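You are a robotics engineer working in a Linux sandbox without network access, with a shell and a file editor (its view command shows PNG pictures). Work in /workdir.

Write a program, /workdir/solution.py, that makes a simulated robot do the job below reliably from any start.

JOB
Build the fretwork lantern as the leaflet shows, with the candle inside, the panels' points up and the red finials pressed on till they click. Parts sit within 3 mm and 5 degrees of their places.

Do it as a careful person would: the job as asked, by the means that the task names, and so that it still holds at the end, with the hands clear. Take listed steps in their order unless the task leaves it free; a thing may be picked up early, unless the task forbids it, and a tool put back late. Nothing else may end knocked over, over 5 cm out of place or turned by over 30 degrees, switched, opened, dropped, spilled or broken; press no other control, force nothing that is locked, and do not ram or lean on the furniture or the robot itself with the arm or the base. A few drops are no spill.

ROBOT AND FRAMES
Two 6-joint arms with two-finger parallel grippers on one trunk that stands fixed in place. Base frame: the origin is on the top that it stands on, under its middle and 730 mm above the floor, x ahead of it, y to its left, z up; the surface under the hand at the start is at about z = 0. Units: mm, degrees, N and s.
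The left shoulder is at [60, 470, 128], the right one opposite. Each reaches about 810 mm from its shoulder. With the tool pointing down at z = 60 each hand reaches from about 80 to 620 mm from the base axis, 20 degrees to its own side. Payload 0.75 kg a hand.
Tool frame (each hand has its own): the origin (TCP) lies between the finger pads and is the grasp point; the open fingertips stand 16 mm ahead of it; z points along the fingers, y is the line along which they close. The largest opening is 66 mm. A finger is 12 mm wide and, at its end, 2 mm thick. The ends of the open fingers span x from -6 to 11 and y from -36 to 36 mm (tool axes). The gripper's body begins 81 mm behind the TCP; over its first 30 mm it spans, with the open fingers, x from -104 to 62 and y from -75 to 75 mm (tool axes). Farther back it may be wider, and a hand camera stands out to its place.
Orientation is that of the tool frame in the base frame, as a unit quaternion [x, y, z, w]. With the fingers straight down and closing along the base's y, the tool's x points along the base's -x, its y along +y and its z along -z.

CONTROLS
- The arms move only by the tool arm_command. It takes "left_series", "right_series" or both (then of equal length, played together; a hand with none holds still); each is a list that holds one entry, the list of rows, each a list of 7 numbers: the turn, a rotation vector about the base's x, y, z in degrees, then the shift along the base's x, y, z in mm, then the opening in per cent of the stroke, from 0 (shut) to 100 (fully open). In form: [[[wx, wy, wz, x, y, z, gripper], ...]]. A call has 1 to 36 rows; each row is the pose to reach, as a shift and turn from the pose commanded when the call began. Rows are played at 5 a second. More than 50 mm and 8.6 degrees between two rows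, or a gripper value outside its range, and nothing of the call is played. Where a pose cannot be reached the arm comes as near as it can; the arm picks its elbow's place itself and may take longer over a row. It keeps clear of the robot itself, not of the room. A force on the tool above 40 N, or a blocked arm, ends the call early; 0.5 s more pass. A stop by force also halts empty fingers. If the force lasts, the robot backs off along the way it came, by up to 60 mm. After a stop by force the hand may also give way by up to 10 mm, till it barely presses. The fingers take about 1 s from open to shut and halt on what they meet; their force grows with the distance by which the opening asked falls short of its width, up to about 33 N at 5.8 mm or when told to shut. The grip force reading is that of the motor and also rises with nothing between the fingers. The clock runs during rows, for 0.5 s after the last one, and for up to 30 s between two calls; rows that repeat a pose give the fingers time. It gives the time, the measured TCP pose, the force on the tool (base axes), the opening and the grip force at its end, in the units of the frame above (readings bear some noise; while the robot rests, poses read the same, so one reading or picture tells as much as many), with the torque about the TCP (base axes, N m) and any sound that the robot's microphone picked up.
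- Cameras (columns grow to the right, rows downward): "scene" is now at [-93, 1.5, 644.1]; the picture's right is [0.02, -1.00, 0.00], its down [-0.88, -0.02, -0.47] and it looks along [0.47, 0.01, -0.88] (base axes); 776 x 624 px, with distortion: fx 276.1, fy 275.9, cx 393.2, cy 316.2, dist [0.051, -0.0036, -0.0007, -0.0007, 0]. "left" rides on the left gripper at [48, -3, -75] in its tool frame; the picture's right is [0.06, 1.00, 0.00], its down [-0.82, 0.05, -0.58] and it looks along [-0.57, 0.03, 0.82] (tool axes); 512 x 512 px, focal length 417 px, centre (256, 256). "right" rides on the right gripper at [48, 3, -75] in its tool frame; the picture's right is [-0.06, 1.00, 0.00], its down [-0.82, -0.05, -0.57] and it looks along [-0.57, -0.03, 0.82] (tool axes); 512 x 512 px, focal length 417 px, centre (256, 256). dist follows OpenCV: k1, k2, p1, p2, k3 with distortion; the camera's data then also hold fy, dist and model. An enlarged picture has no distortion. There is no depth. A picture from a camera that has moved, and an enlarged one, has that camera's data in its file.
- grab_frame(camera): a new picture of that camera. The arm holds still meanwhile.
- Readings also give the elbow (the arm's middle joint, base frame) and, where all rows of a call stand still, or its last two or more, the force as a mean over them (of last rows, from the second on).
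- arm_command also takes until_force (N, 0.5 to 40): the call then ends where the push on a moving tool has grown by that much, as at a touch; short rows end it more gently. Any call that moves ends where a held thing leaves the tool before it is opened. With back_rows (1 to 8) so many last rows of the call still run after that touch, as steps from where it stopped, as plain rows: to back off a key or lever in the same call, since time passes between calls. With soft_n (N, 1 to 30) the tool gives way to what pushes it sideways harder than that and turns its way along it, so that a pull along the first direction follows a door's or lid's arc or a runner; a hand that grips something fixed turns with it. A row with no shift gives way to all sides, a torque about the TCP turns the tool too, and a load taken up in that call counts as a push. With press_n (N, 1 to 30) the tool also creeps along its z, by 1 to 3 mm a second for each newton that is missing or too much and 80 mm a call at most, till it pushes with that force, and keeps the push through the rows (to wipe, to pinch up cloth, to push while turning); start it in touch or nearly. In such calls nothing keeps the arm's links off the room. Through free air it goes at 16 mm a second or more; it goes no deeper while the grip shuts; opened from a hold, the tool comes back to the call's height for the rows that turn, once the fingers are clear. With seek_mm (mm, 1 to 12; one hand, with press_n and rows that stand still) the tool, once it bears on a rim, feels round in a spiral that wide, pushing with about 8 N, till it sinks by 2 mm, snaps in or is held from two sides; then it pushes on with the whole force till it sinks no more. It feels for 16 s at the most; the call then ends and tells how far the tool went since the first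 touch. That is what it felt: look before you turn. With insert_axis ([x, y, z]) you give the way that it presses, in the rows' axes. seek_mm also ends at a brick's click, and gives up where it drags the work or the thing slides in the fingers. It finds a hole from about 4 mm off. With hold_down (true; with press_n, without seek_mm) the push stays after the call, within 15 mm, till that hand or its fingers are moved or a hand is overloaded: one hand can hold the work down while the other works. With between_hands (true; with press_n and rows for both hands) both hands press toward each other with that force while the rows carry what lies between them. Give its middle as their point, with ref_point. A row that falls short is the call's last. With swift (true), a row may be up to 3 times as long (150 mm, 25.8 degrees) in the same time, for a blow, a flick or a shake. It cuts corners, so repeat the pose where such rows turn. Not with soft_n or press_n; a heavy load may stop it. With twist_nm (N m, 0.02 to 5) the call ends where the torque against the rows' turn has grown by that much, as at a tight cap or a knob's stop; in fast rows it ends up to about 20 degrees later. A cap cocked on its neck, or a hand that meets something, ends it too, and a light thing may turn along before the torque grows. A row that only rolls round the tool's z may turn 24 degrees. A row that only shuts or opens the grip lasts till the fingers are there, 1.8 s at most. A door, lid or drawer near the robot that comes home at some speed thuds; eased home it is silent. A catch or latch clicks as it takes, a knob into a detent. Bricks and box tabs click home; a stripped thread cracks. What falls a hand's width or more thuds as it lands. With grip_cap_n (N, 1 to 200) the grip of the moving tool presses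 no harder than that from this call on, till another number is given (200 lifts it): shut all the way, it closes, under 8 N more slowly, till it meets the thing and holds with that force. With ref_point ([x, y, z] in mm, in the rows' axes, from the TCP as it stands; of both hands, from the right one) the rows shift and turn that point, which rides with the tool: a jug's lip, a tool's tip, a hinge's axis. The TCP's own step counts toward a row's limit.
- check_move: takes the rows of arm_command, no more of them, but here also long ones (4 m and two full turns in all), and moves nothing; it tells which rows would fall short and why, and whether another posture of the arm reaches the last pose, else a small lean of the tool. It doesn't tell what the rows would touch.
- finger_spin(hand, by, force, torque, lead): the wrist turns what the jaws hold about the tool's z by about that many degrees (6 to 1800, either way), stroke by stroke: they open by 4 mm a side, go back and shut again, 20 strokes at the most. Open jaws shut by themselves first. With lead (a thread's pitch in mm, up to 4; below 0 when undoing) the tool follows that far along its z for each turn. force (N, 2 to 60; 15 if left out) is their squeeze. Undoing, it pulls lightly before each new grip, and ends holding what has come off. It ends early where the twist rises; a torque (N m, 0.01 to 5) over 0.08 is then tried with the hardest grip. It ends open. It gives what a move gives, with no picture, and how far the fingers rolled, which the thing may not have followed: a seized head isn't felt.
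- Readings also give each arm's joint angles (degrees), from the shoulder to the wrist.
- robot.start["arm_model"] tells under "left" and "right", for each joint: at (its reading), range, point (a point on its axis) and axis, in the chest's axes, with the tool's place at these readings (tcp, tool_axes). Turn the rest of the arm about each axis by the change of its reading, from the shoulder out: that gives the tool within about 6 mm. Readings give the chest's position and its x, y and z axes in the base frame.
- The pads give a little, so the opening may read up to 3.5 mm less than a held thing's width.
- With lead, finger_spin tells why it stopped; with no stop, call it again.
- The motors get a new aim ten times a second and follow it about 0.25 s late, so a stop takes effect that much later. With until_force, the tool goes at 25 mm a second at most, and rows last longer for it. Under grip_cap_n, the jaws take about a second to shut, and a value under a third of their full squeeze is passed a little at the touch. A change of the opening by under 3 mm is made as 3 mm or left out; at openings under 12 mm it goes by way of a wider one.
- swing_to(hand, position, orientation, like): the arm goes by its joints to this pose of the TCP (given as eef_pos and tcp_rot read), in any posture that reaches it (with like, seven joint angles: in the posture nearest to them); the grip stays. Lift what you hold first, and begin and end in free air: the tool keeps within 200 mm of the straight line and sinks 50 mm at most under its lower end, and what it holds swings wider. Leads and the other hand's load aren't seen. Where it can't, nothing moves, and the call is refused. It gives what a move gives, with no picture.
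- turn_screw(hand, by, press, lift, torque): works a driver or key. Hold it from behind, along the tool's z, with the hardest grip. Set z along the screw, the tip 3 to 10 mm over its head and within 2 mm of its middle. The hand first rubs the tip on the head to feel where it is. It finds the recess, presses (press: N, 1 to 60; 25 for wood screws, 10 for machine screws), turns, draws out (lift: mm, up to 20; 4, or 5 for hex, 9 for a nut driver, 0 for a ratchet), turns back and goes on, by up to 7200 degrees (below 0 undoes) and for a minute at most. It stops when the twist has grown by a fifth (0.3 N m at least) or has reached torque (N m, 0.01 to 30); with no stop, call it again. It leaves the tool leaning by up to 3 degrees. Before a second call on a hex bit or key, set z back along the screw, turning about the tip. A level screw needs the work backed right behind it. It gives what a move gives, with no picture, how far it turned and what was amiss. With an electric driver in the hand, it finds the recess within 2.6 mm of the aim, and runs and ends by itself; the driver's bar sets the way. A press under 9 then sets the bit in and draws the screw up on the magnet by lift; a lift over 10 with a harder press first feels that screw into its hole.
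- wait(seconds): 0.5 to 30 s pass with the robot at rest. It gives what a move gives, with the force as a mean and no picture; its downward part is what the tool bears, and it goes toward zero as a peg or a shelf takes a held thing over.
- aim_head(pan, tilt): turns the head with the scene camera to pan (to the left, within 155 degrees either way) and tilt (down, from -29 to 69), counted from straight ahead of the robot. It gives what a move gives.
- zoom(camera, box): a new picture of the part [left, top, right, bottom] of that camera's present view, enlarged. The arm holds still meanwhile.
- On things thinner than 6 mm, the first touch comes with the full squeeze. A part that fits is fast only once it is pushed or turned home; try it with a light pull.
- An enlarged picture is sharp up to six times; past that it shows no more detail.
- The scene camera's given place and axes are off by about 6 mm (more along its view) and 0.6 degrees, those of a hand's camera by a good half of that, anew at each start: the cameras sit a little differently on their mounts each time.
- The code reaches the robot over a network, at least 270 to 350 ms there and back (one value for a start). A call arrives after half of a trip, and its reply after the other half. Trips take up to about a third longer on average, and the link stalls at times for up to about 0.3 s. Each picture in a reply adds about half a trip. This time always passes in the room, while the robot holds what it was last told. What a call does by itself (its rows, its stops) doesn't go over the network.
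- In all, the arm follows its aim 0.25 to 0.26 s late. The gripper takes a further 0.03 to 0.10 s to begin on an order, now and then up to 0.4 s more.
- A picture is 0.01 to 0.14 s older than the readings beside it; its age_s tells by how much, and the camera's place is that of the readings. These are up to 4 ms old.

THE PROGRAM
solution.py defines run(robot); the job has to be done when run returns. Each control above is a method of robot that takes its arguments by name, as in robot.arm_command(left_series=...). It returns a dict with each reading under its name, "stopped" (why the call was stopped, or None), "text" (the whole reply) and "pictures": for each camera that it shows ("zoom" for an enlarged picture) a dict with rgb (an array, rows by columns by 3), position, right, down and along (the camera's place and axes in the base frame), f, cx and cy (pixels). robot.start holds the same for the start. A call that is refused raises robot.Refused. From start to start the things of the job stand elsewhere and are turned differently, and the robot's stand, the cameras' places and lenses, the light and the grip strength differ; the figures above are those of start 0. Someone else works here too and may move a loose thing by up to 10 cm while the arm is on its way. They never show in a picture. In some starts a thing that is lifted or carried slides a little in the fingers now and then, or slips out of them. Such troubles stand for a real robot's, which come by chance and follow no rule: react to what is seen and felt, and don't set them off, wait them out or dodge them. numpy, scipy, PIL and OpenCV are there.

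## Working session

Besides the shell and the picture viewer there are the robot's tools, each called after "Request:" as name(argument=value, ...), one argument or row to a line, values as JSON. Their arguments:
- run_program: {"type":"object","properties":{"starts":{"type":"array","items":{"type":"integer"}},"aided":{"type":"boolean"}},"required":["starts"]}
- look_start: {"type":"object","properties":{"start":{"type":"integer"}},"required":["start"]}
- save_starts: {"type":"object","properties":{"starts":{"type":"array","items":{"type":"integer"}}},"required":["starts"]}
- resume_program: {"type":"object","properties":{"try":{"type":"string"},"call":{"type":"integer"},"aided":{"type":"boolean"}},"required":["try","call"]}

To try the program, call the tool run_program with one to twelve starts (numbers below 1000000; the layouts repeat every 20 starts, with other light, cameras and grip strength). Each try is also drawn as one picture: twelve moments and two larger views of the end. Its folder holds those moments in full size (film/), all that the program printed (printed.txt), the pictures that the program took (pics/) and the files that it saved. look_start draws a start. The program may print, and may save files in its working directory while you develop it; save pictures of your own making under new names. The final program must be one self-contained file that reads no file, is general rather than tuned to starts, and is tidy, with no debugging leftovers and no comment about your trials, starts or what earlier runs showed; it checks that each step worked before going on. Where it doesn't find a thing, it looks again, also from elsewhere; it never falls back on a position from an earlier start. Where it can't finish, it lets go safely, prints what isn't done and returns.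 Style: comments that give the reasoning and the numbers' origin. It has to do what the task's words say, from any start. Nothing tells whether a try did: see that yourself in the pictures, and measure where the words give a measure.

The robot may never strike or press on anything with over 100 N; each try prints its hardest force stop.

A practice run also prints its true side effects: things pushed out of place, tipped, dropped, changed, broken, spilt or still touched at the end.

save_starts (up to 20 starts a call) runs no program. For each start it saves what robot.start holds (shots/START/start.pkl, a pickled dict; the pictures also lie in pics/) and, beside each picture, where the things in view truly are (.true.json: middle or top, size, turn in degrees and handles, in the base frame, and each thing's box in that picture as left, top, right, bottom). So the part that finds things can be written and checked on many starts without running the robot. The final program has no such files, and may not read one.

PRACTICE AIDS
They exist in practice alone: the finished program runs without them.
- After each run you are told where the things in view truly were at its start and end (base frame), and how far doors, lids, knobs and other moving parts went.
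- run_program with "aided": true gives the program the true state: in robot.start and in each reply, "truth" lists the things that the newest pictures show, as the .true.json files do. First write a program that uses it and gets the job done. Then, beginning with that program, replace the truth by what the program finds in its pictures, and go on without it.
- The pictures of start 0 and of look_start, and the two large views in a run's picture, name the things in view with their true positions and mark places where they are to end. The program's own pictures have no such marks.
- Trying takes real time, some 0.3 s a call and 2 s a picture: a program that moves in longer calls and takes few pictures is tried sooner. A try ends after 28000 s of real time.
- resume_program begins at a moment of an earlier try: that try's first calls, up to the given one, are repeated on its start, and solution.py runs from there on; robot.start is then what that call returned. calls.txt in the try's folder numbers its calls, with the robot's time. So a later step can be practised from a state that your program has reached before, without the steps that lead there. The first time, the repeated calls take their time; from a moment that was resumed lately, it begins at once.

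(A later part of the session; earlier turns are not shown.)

```bash
cd /workdir && cat src/e_arm.py
```

```text
# ----------------------------------------------------------------------------
# An arm. Its joints read up to five degrees off and stick within a dead band, so every move
# is worked out in joint angles, corrected for both, and only then turned into rows.
# ----------------------------------------------------------------------------
class Trouble(Exception):
    """A step that didn't work out, in words."""


class Deadlock(Trouble):
    """A trouble that further tries would only make worse."""


def wedge(*levels):
    """A body through the cross-sections (z, x from, x to, y from, y to)."""
    return Solid([(x, y, z) for z, x0, x1, y0, y1 in levels for x in (x0, x1) for y in (y0, y1)])


# The hand in its tool frame, measured in pictures from the other hand's camera. A finger's y counts from its face.
FINGER = [wedge((16.3, -2, 9.3, -0.3, 2.6), (-37, -23, 19.5, 2.5, 27)),
          wedge((-37, -23, 19.5, 2.5, 27), (-52, -29, 29, 3.5, 29), (-80, -20, 20, 4.5, 29))]
HAND_BODY = [box((-20, 20), (-76, 76), (-99, -74)),         # the rail
             box((-39, 20), (-28, 28), (-116, -84)),        # its motor
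             wedge((-72, 52, 53, -9, 9), (-85, 20, 62, -9, 9), (-95, 20, 50, -9, 9)),       # the camera
             box((-120, -36), (-24, 24), (-144, -92)),      # a bracket on the other side
             box((-39, 30), (-36, 36), (-228, -116))]       # the wrist
PAD = np.array([3.5, 0.0, 12.0])        # where the fingers press on what they hold
TIP = np.array([3.5, 0.0, 16.3])        # the middle of the shut fingers' end


def fingers(tool, opening):
    return [(piece, tool @ np.diag([1.0, side, 1, 1]) @ frame([0, opening / 2, 0]))
            for side in (1, -1) for piece in FINGER]


class Arm:
    # Link lengths and the upper arm's crank (mm, degrees), fitted to the readings.
    UPPER, CRANK, FORE, HAND = 305.85, 11.21, 300.0, 199.7
    # Joint ranges with a margin. The waist is refused beyond -55 and 76 degrees ("would meet the
    # robot's body"), and the wrist is kept bent, away from the posture where two of its axes line up.
    LOW = np.array([-50.0, -95.0, 24.0, -150.0, 12.0, -170.0])
    HIGH = np.array([75.0, 68.0, 165.0, 150.0, 123.0, 170.0])
    STIFFNESS = np.array([1.0, 3.3, 2.3, 0.3, 0.65, 0.2])       # N m a degree, from the readings under load
    STROKE = 66.0

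    def __init__(self, robot, name):
        self.robot, self.name = robot, name
        self.side = 1 if name == "right" else -1
        self.shoulder = np.array([60.0, -470.0 * self.side, 128.1])
        self.errors = np.zeros(15)      # of the joints' zeros, the camera's mount and the base's place
        self._read(robot.start)
        self.lens = View(robot.start["pictures"][name])
        self.mount = inv(self.forward(self.q)) @ self.lens.pose
        self.aim = self.q.copy()        # the joint angles last commanded
        self.aim_known = False
        self.asked = self.STROKE        # the opening last commanded
        self.snapped = False            # whether a snap has been heard
        self.load, self.hold = None, None       # the thing in the fingers, and its pose in the tool frame
        # A joint comes to rest at its aim, plus its droop, less its dead band in the way that it went.
        # Both are learnt on the move, from these typical values on.
        self.droop = np.array([0.0, 0.7, 0.6, 0.0, 0.0, 0.0])
        self.band = np.array([0.33, 0.62, 0.5, 0.16, 0.13, 0.33])
        self.doubt = np.array([np.diag([b, 0.25 * b]) ** 2 for b in self.band])

    # -- kinematics --
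    def links(self, q):
        """The elbow, the wrist and the tool's pose for true joint angles."""
        R = rot_z(self.side * q[0])
        elbow = self.shoulder + R @ rot_y(q[1] + self.CRANK)[:, 2] * self.UPPER
        R = R @ rot_y(q[1] + q[2])
        wrist = elbow + R[:, 2] * self.FORE
        R = R @ rot_z(self.side * q[3]) @ rot_y(q[4]) @ rot_z(self.side * q[5])
        return elbow, wrist, frame(wrist + R[:, 2] * self.HAND, R)

    def forward(self, q):
        return self.links(q)[2]

    def backward(self, T):
        """The true joint angles for a tool pose, or for many; not numbers where the arm is too short."""
        x, y, z = np.moveaxis(T[..., :3, 3] - self.HAND * T[..., :3, 2] - self.shoulder, -1, 0)
        bearing, slope, far = np.arctan2(y, x), np.arctan2(np.hypot(x, y), z), np.sqrt(x * x + y * y + z * z)
        with np.errstate(invalid="ignore"):
            upper = slope - np.arccos((self.UPPER ** 2 + far ** 2 - self.FORE ** 2) / (2 * self.UPPER * far))
            fore = slope + np.arccos((self.FORE ** 2 + far ** 2 - self.UPPER ** 2) / (2 * self.FORE * far))
        x, y, z = np.moveaxis(T[..., :3, :3], (-2, -1), (0, 1))         # the tool's axes, turned into the forearm's
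        x, y = np.cos(bearing) * x + np.sin(bearing) * y, np.cos(bearing) * y - np.sin(bearing) * x
        x, z = np.cos(fore) * x - np.sin(fore) * z, np.sin(fore) * x + np.cos(fore) * z
        q = [self.side * bearing, upper, fore - upper, self.side * np.arctan2(y[2], x[2]),
             np.arccos(np.clip(z[2], -1, 1)), self.side * np.arctan2(z[1], -z[0])]
        return np.degrees(np.stack(q, axis=-1)) + (0, -self.CRANK, self.CRANK, 0, 0, 0)

    def tool_at(self, q):
        """The tool's true pose at these readings."""
        return shifted(self.forward(q + self.errors[:6]), self.errors[12:])

    def camera_at(self, q, errors=None):
        errors = self.errors if errors is None else errors
        return shifted(self.forward(q + errors[:6]), errors[12:]) @ nudged(self.mount, errors[6:12])

    def readings(self, T):
        """The readings at which the tool truly is at T."""
        return self.backward(shifted(T, -self.errors[12:])) - self.errors[:6]

    def allows(self, q, margin):
        return ((q > self.LOW + margin) & (q < self.HIGH - margin)).all(axis=-1)

    def joints_for(self, T, margin=0.0):
        q = self.readings(T)
        return q if self.allows(q, margin) else None

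    @property
    def tool(self):
        return self.tool_at(self.q)

    @property
    def carried(self):
        """The pose of the thing in the fingers."""
        return self.tool @ self.hold

    @property
    def pressure(self):
        """How hard the tool bears down on something, in N."""
        return self.reply[self.name + "_wrist_force"][2]

    @property
    def by_mast(self):
        """Whether the tool is where the robot keeps it from rising, for the sake of its own body, as check_move tells.
        The way back along the fingers stays open."""
        return norm(self.tool[:2, 3]) < 110 and self.tool[2, 3] < 80

    def solids(self, q=None):
        """The hand and the forearm, as they are or at other readings."""
        q = self.q if q is None else q
        (elbow, wrist, _), tool = self.links(q + self.errors[:6]), self.tool_at(q)
        forearm = Solid([end + corner for end in (elbow, wrist) for corner in itertools.product((-40, 40), repeat=3)])
        return [(forearm, frame())] + [(piece, tool) for piece in HAND_BODY] + fingers(tool, self.opening)

    def load_solids(self):
        return self.load.kind.shape.placed(self.carried) if self.load else []

    def view_at(self, q):
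        """What the camera has in its picture at these readings."""
        self.lens.pose = self.camera_at(q)
        return self.lens

    def viewpoints(self, points, near, far):
        """Random postures from which the camera has one of the points in its picture, above the fingers."""
        poses = []
        for point in RANDOM.choice(points, 1200):
            R = pointing(RANDOM.uniform(-180, 180), RANDOM.uniform(-25, 45), RANDOM.uniform(-25, 25))
            sight = unit([RANDOM.uniform(-0.15, 0.15), -0.3, 1.0]) * RANDOM.uniform(near, far)
            poses.append(frame(point - R @ apply(self.mount, sight), R))
        q = self.readings(np.array(poses))
        return q[self.allows(q, 3.0)]

    # -- readings --
    def _read(self, reply):
        """The joints' readings are rounded to 0.1 degrees, which is a millimetre at the tool,
        so the three large joints are taken from the tool's position."""
        self.reply = reply
        q = np.delete(np.array(reply[self.name + "_joint angles"], float), 2)
        here = self.forward(q)[:3, 3]
        J = np.array([self.forward(q + 0.1 * step)[:3, 3] - here for step in np.eye(6)[:3]]).T / 0.1
        q[:3] += np.linalg.solve(J.T @ J + np.eye(3), J.T @ (reply[self.name + "_eef_pos"] - here))
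        self.q = q
        self.opening = reply[self.name + "_opening"]

    def look(self, point=None):
        """A picture from the hand's camera; given a point far off, an enlarged one of the 140 mm round it."""
        if point is None:
            view = View(self.robot.grab_frame(camera=self.name)["pictures"][self.name])
        else:
            whole = self.view_at(self.q)
            times = whole.size[0] / whole.f * norm(point - whole.eye) / 280
            view = enlarged(self.robot, self.name, whole, point, max(times, 1.2))
        view.q = self.q = self.backward(view.pose @ inv(self.mount))
        view.pose = self.camera_at(view.q)
        view.tool = self.tool_at(view.q)
        view.screens = fingers(view.tool, self.opening)
        return view

    # -- moves --
    def play(self, aims):
        """Commands these joint angles, one row each."""
        for first in range(0, len(aims), 36):
            part, start = np.array(aims[first:first + 36]), self.forward(self.aim)
            share = min(100 * self.asked / self.STROKE, 100.0)
            rows = [np.r_[np.roll(difference(self.forward(a), start), 3), share].tolist() for a in part]
            try:
                self._read(self.robot.arm_command(**{self.name + "_series": [rows]}))
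            except self.robot.Refused as refusal:
                self.lose_aim()
                raise Trouble(f"the {self.name} arm refused a move: {refusal}") from None
            self.aim = part[-1].copy()
            self.snapped |= "heard:" in self.reply["text"] and "snap" in self.reply["text"]
            if self.reply["stopped"] or "out of reach" in self.reply["text"]:
                self.lose_aim()
                raise Trouble(f"the {self.name} arm was stopped: {self.reply['stopped'] or 'out of reach'}")

    def lose_aim(self):
        """After a stop, the command lies somewhere near the arm."""
        self.aim, self.aim_known = self.q - self.droop, False

    def fix_aim(self):
        """Rows count from a command that can't be read; swing_to, in free air, sets it to a known pose."""
        if not self.aim_known:
            aim = np.clip(self.q - self.droop, self.LOW, self.HIGH)
            T = self.forward(aim)
            try:
                self._read(self.robot.swing_to(hand=self.name, position=T[:3, 3].tolist(),
                                               orientation=Rotation.from_matrix(T[:3, :3]).as_quat().tolist(),
                                               like=np.insert(aim, 2, 0).tolist()))
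                self.aim, self.aim_known = aim, not self.reply["stopped"]
            except self.robot.Refused:
                pass

    def follow(self, path, free=True):
        """Takes the joints through the readings in path, each aim a dead band ahead of its joint.
        After some rows of rest the aims drop back to the middle of the bands, where the joints don't creep.
        A free move touches nothing, so its end tells of droop and bands."""
        before, path = self.q, np.array(path)
        busy = np.abs(path - before).max(axis=0) > 0.1 * self.band
        way, aims = np.zeros(6), []
        for q, step in zip(path, np.diff(np.vstack([before, path]), axis=0)):
            way = np.where(busy & (np.abs(step) > 1e-4), np.sign(step), way)
            aims.append(q - self.droop + way * self.band)
        self.play(aims + aims[-1:] * 3 + [path[-1] - self.droop])
        if free:
            travel = min(np.abs(path[-1] - before).max() / 20, 1.0)
            for j in np.flatnonzero(way):       # a Kalman step for each joint that was sent somewhere
                P = self.doubt[j] + np.diag([0.03 + 0.6 * travel, 0.01 + 0.06 * travel]) ** 2 * self.band[j] ** 2
                H = np.array([1.0, -way[j]])
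                gain = P @ H / (H @ P @ H + 0.03 ** 2 + (0.12 * self.band[j]) ** 2)
                change = gain * (self.q[j] - path[-1, j])
                self.droop[j] += change[0]
                self.band[j] = np.clip(self.band[j] + change[1], 0.06, 1.2)
                self.doubt[j] = P - np.outer(gain, H @ P)

    def between(self, a, b, pace):
        """Joint angles from a to b, easing in and out, with at most pace mm a row."""
        poses = [self.forward(a + (b - a) * t) for t in np.linspace(0, 1, 9)]
        steps = np.array([difference(B, A) for A, B in zip(poses, poses[1:])])
        need = 8 * max(np.linalg.norm(steps[:, :3], axis=1).max() / pace,
                       np.linalg.norm(steps[:, 3:], axis=1).max() / 6.5)
        speed = np.r_[0.4, np.ones(max(int(np.ceil(need - 1)), 0)), 0.45, 0.15]
        return a + (b - a) * (np.cumsum(speed) / speed.sum())[:, None]

    def slide(self, T, pace, free=True):
        """Moves the tool along the straight line to T, at pace mm a row."""
        start = self.tool
        d = difference(T, start)
        n = int(max(1, np.ceil(norm(d[:3]) / pace), np.ceil(norm(d[3:]) / 5)))
        path = self.readings(np.array([nudged(start, d * k / n) for k in range(1, n + 1)]))
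        if not self.allows(path, -1.5).all():
            raise Trouble(f"the {self.name} arm can't reach that far")
        self.follow(path, free)

    def settle(self, T, point, within, tries):
        """Brings the tool to T in small steps, till the given point of it (tool frame) is that near."""
        for _ in range(tries):
            log('      settle', apply(self.tool, point) - apply(T, point), difference(self.tool, T)[3:], self.q - self.readings(T))  # dev
            if norm(apply(self.tool, point) - apply(T, point)) < within and norm(difference(self.tool, T)[3:]) < 0.6:
                return
            self.slide(T, pace=5.0)

    def bear(self, q, point, force):
        """Presses straight down with a point of the tool that touches something at the readings q.
        Each joint is aimed beyond by what it gives under that force; a plain aim below would make the tool skid."""
        heights = [apply(self.forward(q + 0.01 * step), point)[2] for step in np.vstack([np.zeros(6), np.eye(6)])]
        levers = np.degrees((np.array(heights[1:]) - heights[0]) / 0.01) / 1000       # m
        self.follow(np.linspace(self.aim + self.droop, q - force * levers / self.STIFFNESS, 5)[1:], free=False)

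    def draw_back(self, far):
        """Draws the tool back along its fingers, or as nearly so as the joints allow."""
        T = self.tool
        for way in (-T[:3, 2], unit(UP - T[:3, 2]), UP):
            if self.joints_for(shifted(T, far * way)) is not None:
                return self.slide(shifted(T, far * way), pace=8, free=False)

    def relax(self):
        """Takes the command back to where the arm is, so that it no longer presses."""
        self.play([self.q - self.droop] * 2)

    def grip(self, opening):
        self.asked = opening
        self.relax()
```

```bash
cd /workdir && cat src/i_cell.py
```

```text
# ----------------------------------------------------------------------------
# The work table: what stands on it, and the moves that every step is made of.
# ----------------------------------------------------------------------------
class Table:
    def __init__(self, robot):
        self.robot = robot
        self.arms = [Arm(robot, "left"), Arm(robot, "right")]
        self.calibration = Calibration(self.arms)
        self.things, self.lost, self.leaflet, self.racks = [], [], [], []
        self.foot = None
        self.lookout = None         # the arm whose camera watches the other one work, if any
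        robot.aim_head(pan=0, tilt=62)          # from here on the head stays still, so that it can be calibrated
        self.head = View(robot.grab_frame(camera="scene")["pictures"]["scene"])

    # -- what is where --
    def solids(self, but=()):
        """All that stands on the table."""
        but = [*but, *(arm.load for arm in self.arms)]
        parts = [s for thing in self.things if thing not in but for s in thing.solids()]
        return STAND + self.leaflet + self.racks + parts

    def loose(self, kind=None):
        return [thing for thing in self.things if kind in (None, thing.kind) and thing.seat is None]

    def built(self, kind=None):
        return [thing for thing in self.things if kind in (None, thing.kind) and thing.seat is not None]

    def lacking(self, kind):
        return kind.count - sum(thing.kind is kind for thing in self.things)

    @property
    def busy(self):
        """The arm that holds something, if any."""
        return next((arm for arm in self.arms if arm.load), None)

    def forget(self, thing):
        self.things.remove(thing)
        self.lost.append(thing)
        if thing is self.foot:
            self.foot = None

    def lantern(self, parts):
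        """The foot and these parts as one shape."""
        shape = FOOT.shape
        for part in parts:
            shape = shape.joined(part.kind.shape, part.seat)
        return shape

    def put(self, thing, pose):
        thing.pose = pose
        if thing is self.foot:
            for part in self.built():
                part.pose = pose @ part.seat

    def fit(self, views, thing, guesses, sigma, tries=700):
        """The best fit of a thing from any of these guesses, with everything else hiding it."""
        others = self.solids(but=[thing])
        others += [s for arm in self.arms if arm.load not in (None, thing) for s in arm.load.solids()]
        fits = [fit_pose(views, thing.kind.shape, guess, sigma, others, tries) for guess in guesses]
        return max(fits, key=lambda fit: fit.merit)

    # -- the head's view --
    def head_shot(self, point):
        """The sharpest picture that the head can give of what is round a point."""
        view = enlarged(self.robot, "scene", self.head, point, 6)
        view.pose, view.screens = self.head.pose, [s for arm in self.arms for s in arm.solids()]
        return view

    def find(self, view, kind, count, anywhere, but=None):
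        """Poses and rests of up to count further parts in a picture: as the kit is laid out, or however they are."""
        known = [thing for thing in self.things if thing not in (but, *(arm.load for arm in self.arms))]
        floors = []
        if anywhere and (kind.round or kind is POST):       # their colour shows against the foot and the roof
            floors = self.racks + [s for thing in known if thing.kind in (FOOT, ROOF) for s in thing.solids()]
        search = Search(view, self.leaflet + [s for thing in known for s in thing.solids()], floors)
        racked = [thing.pose for thing in self.loose(kind) if thing.rest.rack and thing in known]
        return search.find(kind, count, kind.rests + kind.leanings if anywhere else kind.rests[:1], racked)

    def search(self, view, anywhere):
        """Looks in a picture for the parts that are lacking."""
        for kind in (POST, PANEL, FOOT, ROOF, COWL, CUP, CANDLE, FINIAL):       # the tall ones hide the others
            for pose, rest in self.find(view, kind, self.lacking(kind), anywhere) if self.lacking(kind) else []:
                thing = Thing(kind, pose, rest, sure=not anywhere or bool(rest.rack))
                thing.tried = [way for old in self.lost if old.kind is kind and apart(old.pose, pose) < 15
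                               for way in old.tried]
                self.things.append(thing)
                self.racks += [(rest.rack, upright(pose))] if rest.rack else []
                log('   found', kind.name, (kind.rests + kind.leanings).index(rest), brief(pose))  # dev
        self.foot = next(iter(self.loose(FOOT)), None)

    def overview(self):
        self.use(self.busy)
        view = overview(self.robot)
        view.pose, view.screens = self.head.pose, [s for arm in self.arms for s in arm.solids() + arm.load_solids()]
        return view

    def survey(self):
        """Finds the leaflet and the kit as it is laid out, with its racks."""
        view = self.overview()
        self.things, self.racks = [self.foot] if self.foot else [], []
        self.leaflet = find_leaflet(view)
        self.search(view, anywhere=False)

    def locate(self):
        """Makes sure that everything is where it was, and looks for what isn't."""
        view = self.overview()
        if not self.follow_lantern(view):
            self.use(None)          # a hand and what it holds may hide it
            view = self.overview()
            if not self.follow_lantern(view):
                if self.built():
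                    raise Trouble("the lantern is not to be seen")
                self.forget(self.foot)
        for thing in self.loose():
            if thing is not self.foot and thing not in [arm.load for arm in self.arms]:
                fit = self.fit([view], thing, [thing.pose], np.multiply(thing.rest.sigma, (0.7, 0.7, 0.3, 1, 1, 0.4)))
                if fit.support < 0.55 and fit.count > 15:
                    log('   gone', thing.kind.name, brief(thing.pose), fit.support, fit.count)  # dev
                    self.forget(thing)
                elif fit.support > 0.7 and apart(fit.pose, thing.pose) > 3:
                    thing.pose = fit.pose
        self.search(view, anywhere=True)

    def follow_lantern(self, view):
        """Finds the lantern again, though it may have been moved by 10 cm and turned. Returns False if it can't."""
        if self.foot is None or self.foot in [arm.load for arm in self.arms]:
            return True
        parts, here = self.built(), self.foot.pose
        shape, others = self.lantern(parts), self.solids(but=[self.foot] + parts)
        fit = fit_pose([view], shape, here, [3, 3, 0.3, 0.1, 0.1, 2], others)
        if fit.support < 0.65:
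            search = Search(view, [])
            likeness = [(kind, search.likeness(kind)) for kind in {FOOT} | {part.kind for part in parts}]
            core = {kind: np.vstack([apply(part.seat, kind.core) for part in parts if part.kind is kind] or [kind.core])
                    for kind, _ in likeness}
            guesses = [nudged(here, [x, y, 0, 0, 0, a]) for x in range(-120, 121, 8) for y in range(-120, 121, 8)
                       for a in range(-40, 45, 10)]
            guesses.sort(key=lambda T: -sum(sample(image, view.project(apply(T, core[kind]))).sum()
                                            for kind, image in likeness))
            fit = max((fit_pose([view], shape, T, [5, 5, 0.3, 0.1, 0.1, 5], [], tries=700) for T in guesses[:12]),
                      key=lambda fit: fit.merit)
        log('   lantern', round(fit.support, 2), fit.count, difference(fit.pose, here))  # dev
        if fit.support < 0.55 or fit.count < 60:
            return False
        if apart(fit.pose, here) > 2 or abs(difference(fit.pose, here)[5]) > 1:
            self.put(self.foot, upright(shifted(fit.pose, -fit.pose[2, 3] * UP)))
        return True

    def needed(self, kind):
        """The loose parts of a kind, of which there must be one."""
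        if not self.loose(kind):
            self.hunt(kind)
        if not self.loose(kind):
            raise Trouble(f"no {kind.name} is to be seen")
        return self.loose(kind)

    def hunt_all(self):
        for kind in KIT:
            if self.lacking(kind):
                self.hunt(kind)

    def hunt(self, kind):
        """Looks for a lacking part with the hands' cameras, first where the head can't see.
        An arm that isn't calibrated sees things up to 30 mm off, and would take known ones for new."""
        points = table_grid(25.0).reshape(-1, 3) + 10 * UP
        points = points[(points[:, 0] < 520) & (np.abs(points[:, 1]) < 420)]
        solids, wanted = self.solids(), self.lacking(kind)
        worth = 1.0 + 12 * hidden(self.head.eye, points, solids + [s for arm in self.arms for s in arm.solids()], 8.0)
        for arm, _ in itertools.product(self.ready or self.arms, range(4)):
            if self.lacking(kind) < wanted:
                return
            self.use(arm)
            room, best = self.room(arm), None
            for q in arm.viewpoints(points, 330, 450)[:80]:
                view = arm.view_at(q)
                seen = view.shows(points, 25) & (view.project(points)[:, 1] < 300) & (lengths(points - view.eye) < 550)
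                seen[seen] = ~hidden(view.eye, points[seen], solids, 5.0)
                if (best is None or worth @ seen > worth @ best[1]) and room.at(q, 45.0) >= 45.0:
                    best = (q, seen)
            if best:
                self.go(arm, best[0], Arm.STROKE)
                worth[best[1]] *= 0.1
                self.search(arm.look(), anywhere=True)

    # -- moves --
    def room(self, arm, also=()):
        others = [s for other in self.arms if other is not arm for s in other.solids() + other.load_solids()]
        opening = max(arm.opening, arm.asked)
        return Room(arm, [*self.solids(), *others, *also], opening, arm.load and arm.load.kind, arm.hold)

    def go(self, arm, q, opening=None):
        if q is None:
            raise Trouble(f"the {arm.name} arm can't reach that far")
        arm.fix_aim()
        arm.asked = arm.asked if opening is None else opening
        arm.follow(self.room(arm).route(q))

    def use(self, arm):
        """Parks every other arm beside its own base, where it is out of the way and of the head's view."""
        self.lookout = None
        for other in self.arms:
            q = other.joints_for(frame([250, -430 * other.side, 260], pointing(0)))
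            if other is not arm and np.abs(q - other.q).max() > 8:
                self.go(other, q)

    # -- calibration --
    def calibrate(self, arm):
        """Looks at the foot from one posture after another, each the most telling, till none tells much."""
        cal, misses = self.calibration, 0
        for _ in range(10):
            room, solids = self.room(arm), self.solids(but=[self.foot])
            marks = apply(cal.foot, [(*c, FOOT_TOP) for c in CORNERS + square(62)])
            choice = [q for q in arm.viewpoints([apply(cal.foot, FOOT_TOP * UP)], 230, 360)[:70]
                      if hidden(arm.camera_at(q)[:3, 3], marks, solids, 3.0).sum() < 2 and room.at(q, 45.0) >= 45.0]
            q = max(choice[:35], key=lambda q: cal.worth(arm, q) - np.abs(q - arm.q).max() / 150, default=None)
            if q is None or cal.worth(arm, q) < 1.0:
                return
            self.use(arm)
            self.go(arm, q)
            misses = 0 if cal.observe(arm, arm.look(), solids) else misses + 1
            if misses > 1:
                raise Trouble("the foot isn't where it was")
            self.put(self.foot, cal.foot)

    def calibrate_all(self):
        """First the arms; then the head's camera, good to 6 mm and 0.6 degrees, is made to agree with them."""
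        vague = not self.calibration.sights
        self.calibration.new_place(upright(shifted(self.foot.pose, -self.foot.pose[2, 3] * UP)), 8 if vague else 3, 1.5)
        for arm in sorted(self.arms, key=lambda arm: apart(arm.tool, self.foot.pose)):
            self.calibrate(arm)
        self.use(None)
        view = self.head_shot(self.foot.pose[:3, 3])
        spread = spread_about(frame(view.eye), self.foot.pose, [5, 5, 7, 0.5, 0.5, 0.5]) * (1.0 if vague else 0.16)
        fit = fit_pose([view], FOOT.shape, self.foot.pose, spread, self.solids(but=[self.foot]), tries=5000)
        if fit.support < 0.65:
            raise Trouble("the foot isn't where it was")
        self.head.correct(self.foot.pose @ inv(fit.pose))
        log('calibrated', brief(self.foot.pose), difference(fit.pose, self.foot.pose), [sum(s[0] is arm for s in self.calibration.sights) for arm in self.arms], *[arm.errors for arm in self.arms])  # dev

    @property
    def ready(self):
        """The arms that have seen enough of the foot to be trusted."""
        return [arm for arm in self.arms if sum(sight[0] is arm for sight in self.calibration.sights) >= 3]

    # -- taking and leaving --
    def face(self, post, views):
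        """Gives a post the quarter turn that puts its grooves where the pictures show them; its edges can hardly tell.
        A groove is darker than the wood on either side, or the table shows through it: its contrast is 0.25 or more,
        and that of a plain face 0.18 at the most. Returns whether the post had to be turned."""
        middles = np.array([(x, 0, POST_BODY) for x in (-6.3, -7.5, -8.7)] + [(-10, 0, z) for z in (30, 50, 70, 90)])
        marks = (middles[:, None] + [(0, 0, 0), (0, -6, 0), (0, 6, 0)]).reshape(-1, 3)
        normals = np.where(middles[:, 2:] == POST_BODY, UP, (-1, 0, 0))
        poses, grooved = [post.pose @ frame(R=rot_z(a)) for a in QUARTERS], np.zeros(4)
        screens = self.solids(but=[post]) + post.solids()[:1]       # the last is its pin
        for view, (k, T) in itertools.product(views, enumerate(poses)):
            points = apply(T, marks)
            clear = view.shows(points) & ~hidden(view.eye, points, screens + view.screens, 0.8)
            facing = (unit(view.eye - points[::3]) * (normals @ T[:3, :3].T)).sum(axis=1) > 0.25
            seen = facing & clear.reshape(-1, 3).all(axis=1)
            colours = view.colours(view.project(points).reshape(-1, 3, 2))
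            looks = np.dstack([np.log(colours.sum(axis=2) + 10), 3 * warmth(colours)])
            contrast = lengths(looks[:, 1:] - looks[:, :1]).min(axis=1)
            grooved[k] += np.median(contrast[seen]) - 0.22 if seen.any() else 0
        best = np.argmax(grooved + np.roll(grooved, -1) + (0.05, 0, 0, 0))
        log('   grooves', grooved, 'TURNED' if best else '')  # dev
        post.pose = poses[best]
        return best > 0

    def see(self, thing, view):
        """Puts a thing's pose right from a hand's picture, in which it may also turn up elsewhere or upset."""
        kind, before = thing.kind, thing.pose
        guesses = [before @ frame(R=rot_z(a)) for a in (QUARTERS if kind is POST else [0])]
        fit = self.fit([view], thing, guesses, [*thing.rest.sigma[:5], min(thing.rest.sigma[5], 3)], 2500)
        log('   seen', round(fit.support, 2), difference(fit.pose, before))  # dev
        found = [(fit.pose, thing.rest)] if fit.support > 0.7 else []
        if not (found and thing.sure):
            found = self.find(view, kind, 1, anywhere=True, but=thing) + found
            if found: log('   refound', kind.name, len(found), (kind.rests + kind.leanings).index(found[0][1]), brief(found[0][0]))  # dev
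        if not found:
            self.forget(thing)
            raise Trouble(f"the {kind.name} isn't where it was")
        (thing.pose, thing.rest), thing.sure = found[0], True
        if kind is POST:
            self.face(thing, [view])
        if apart(thing.pose, before) > 15:
            thing.tried = []

    def examine(self, thing):
        """Takes a hand's camera to a thing: from afar it can't be told how a fallen part lies."""
        core, solids = apply(thing.pose, thing.kind.core), self.solids(but=[thing])
        for arm in sorted(self.ready, key=lambda arm: norm(arm.shoulder - core[0])):
            room, near = self.room(arm), 150 + 2 * thing.kind.radius
            choice = [q for q in arm.viewpoints([core.mean(axis=0)], near, near + 90)[:80]
                      if not hidden(arm.camera_at(q)[:3, 3], core, solids, 2.0).any() and room.at(q, 30.0) >= 30.0]
            if choice:
                self.use(arm)
                self.go(arm, min(choice, key=lambda q: strain(arm, arm.tool_at(q), 0)), Arm.STROKE)
                return self.see(thing, arm.look())

    def see_load(self, arm, views, sigma):
        """Finds how the hand holds its part. The first picture is the hand's own.
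        A part may slide down and swing between the pads, but it can hardly move across them."""
        thing, tool = arm.load, views[0].tool
        guess, pad = tool @ arm.hold, tool @ frame(PAD)
        fit = self.fit(views, thing, [guess], spread_about(pad, guess, [sigma] * 4 + [1.5, sigma]))
        for enough, slides, swings, spread in ((0.92, (0, 5, 10), [0], [2.5, 0.6, 2.5, 1.2, 2.5, 0.8]),
                                               (0.7, (0, 10, 20), range(-45, 46, 15), [4, 1, 4, 2, 5, 1.5])):
            if fit.support < enough:
                guesses = [shifted(pad @ frame(R=rot_y(swing)) @ inv(pad) @ guess, -slide * UP)
                           for slide in slides for swing in swings]
                other = self.fit(views, thing, guesses, spread_about(pad, guess, spread), 7500 // len(guesses))
                fit = other if other.merit > fit.merit + 0.15 * fit.count else fit
        if fit.support < 0.65 and len(views) > 1:       # the cameras disagree: go by the nearer ones
            return self.see_load(arm, views[:-1], sigma)
        if fit.support < 0.6:
            raise Trouble(f"the {thing.kind.name} isn't in the fingers as it should be")
        if norm(difference(fit.pose @ inv(guess) @ pad, pad)[:3]) > 2.5 or norm(difference(fit.pose, guess)[3:]) > 4: log('   SLID', round(fit.support, 2), difference(fit.pose @ inv(guess) @ pad, pad))  # dev
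        thing.pose, arm.hold = fit.pose, inv(tool) @ fit.pose

    def vantage(self, arm, T):
        """The nearest posture back along the fingers from T at which the hand has 12 mm to spare."""
        room = self.room(arm)
        for back, up in itertools.product(np.arange(BACK_OFF, 140, 10), (0, 15)):
            q = arm.joints_for(shifted(T, up * UP - back * T[:3, 2]))
            if q is not None and room.at(q, 12.0) >= 12.0:
                return q
        return arm.joints_for(shifted(T, -BACK_OFF * T[:3, 2]))

    def take(self, plan, lift):
        """Looks at the thing from close by, grips it and lifts it.
        Returns False, with the thing's pose put right, if that isn't what the plan counted on."""
        arm, thing, kind = plan.arm, plan.thing, plan.thing.kind
        before, turn = thing.pose, plan.turn
        self.use(arm)
        thing.tried.append((arm, plan.grasp))
        self.go(arm, self.vantage(arm, before @ turn @ plan.grasp), kind.opening)
        self.see(thing, arm.look())
        if apart(thing.pose, before) > 5 or norm(difference(thing.pose, before)[3:]) > 8:
            del thing.tried[-1:]
            return False
        T = thing.pose @ turn @ plan.grasp
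        arm.slide(shifted(T, -25 * T[:3, 2]), pace=8)
        arm.slide(T, pace=6)
        if norm(difference(arm.tool, T)[:3]) > 8:
            raise Trouble(f"the fingers can't get round the {kind.name}")
        arm.settle(T, PAD, within=1.0, tries=2)
        hold = inv(arm.tool) @ thing.pose @ turn
        hold[1, 3] = inv(plan.grasp)[1, 3]          # the fingers centre what they close on
        arm.grip(0.0)
        if not max(kind.width - 4.5, 1.2) < arm.opening < kind.width + 1.5:        # the pads give by up to 3.5 mm
            raise Trouble(f"the fingers didn't close on the {kind.name}")
        arm.load, arm.hold, thing.home = thing, hold, thing.pose @ turn
        if arm.by_mast:
            arm.draw_back(BACK_OFF)
        else:
            arm.slide(shifted(arm.tool, lift * UP), pace=4, free=False)
        self.see_load(arm, [arm.look()], 1.5)
        log('   hold', difference(arm.hold, inv(plan.grasp)), arm.opening)  # dev
        return True

    def leave(self, arm):
        """Opens the fingers and draws them back. The thing is taken to stay where the hand had it."""
        thing = arm.load
        thing.pose, arm.load, arm.hold = arm.carried, None, None
        arm.grip(thing.kind.opening)
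        arm.draw_back(BACK_OFF)

    def set_down(self, arm, goal):
        """Puts the held thing on the table, and looks how it stays there."""
        thing = arm.load
        self.go(arm, arm.joints_for(shifted(goal, 12 * UP) @ inv(arm.hold)))
        for push in (2.0, 5.0, 8.0):
            self.see_load(arm, [arm.look()], 0.5)
            arm.slide(shifted(goal, -push * UP) @ inv(arm.hold), pace=3, free=False)
            if arm.carried[2, 3] - goal[2, 3] < 1.5 + push / 4:
                break
        else:
            raise Trouble(f"something lies where the {thing.kind.name} was to go")
        self.leave(arm)
        thing.rest, thing.tried = thing.kind.standing or thing.rest, []
        thing.sure = tilt_of(goal) < 1 and thing.rest is thing.kind.standing
        thing.pose = upright(thing.pose) if thing.sure else thing.pose
        self.see(thing, arm.look())
```

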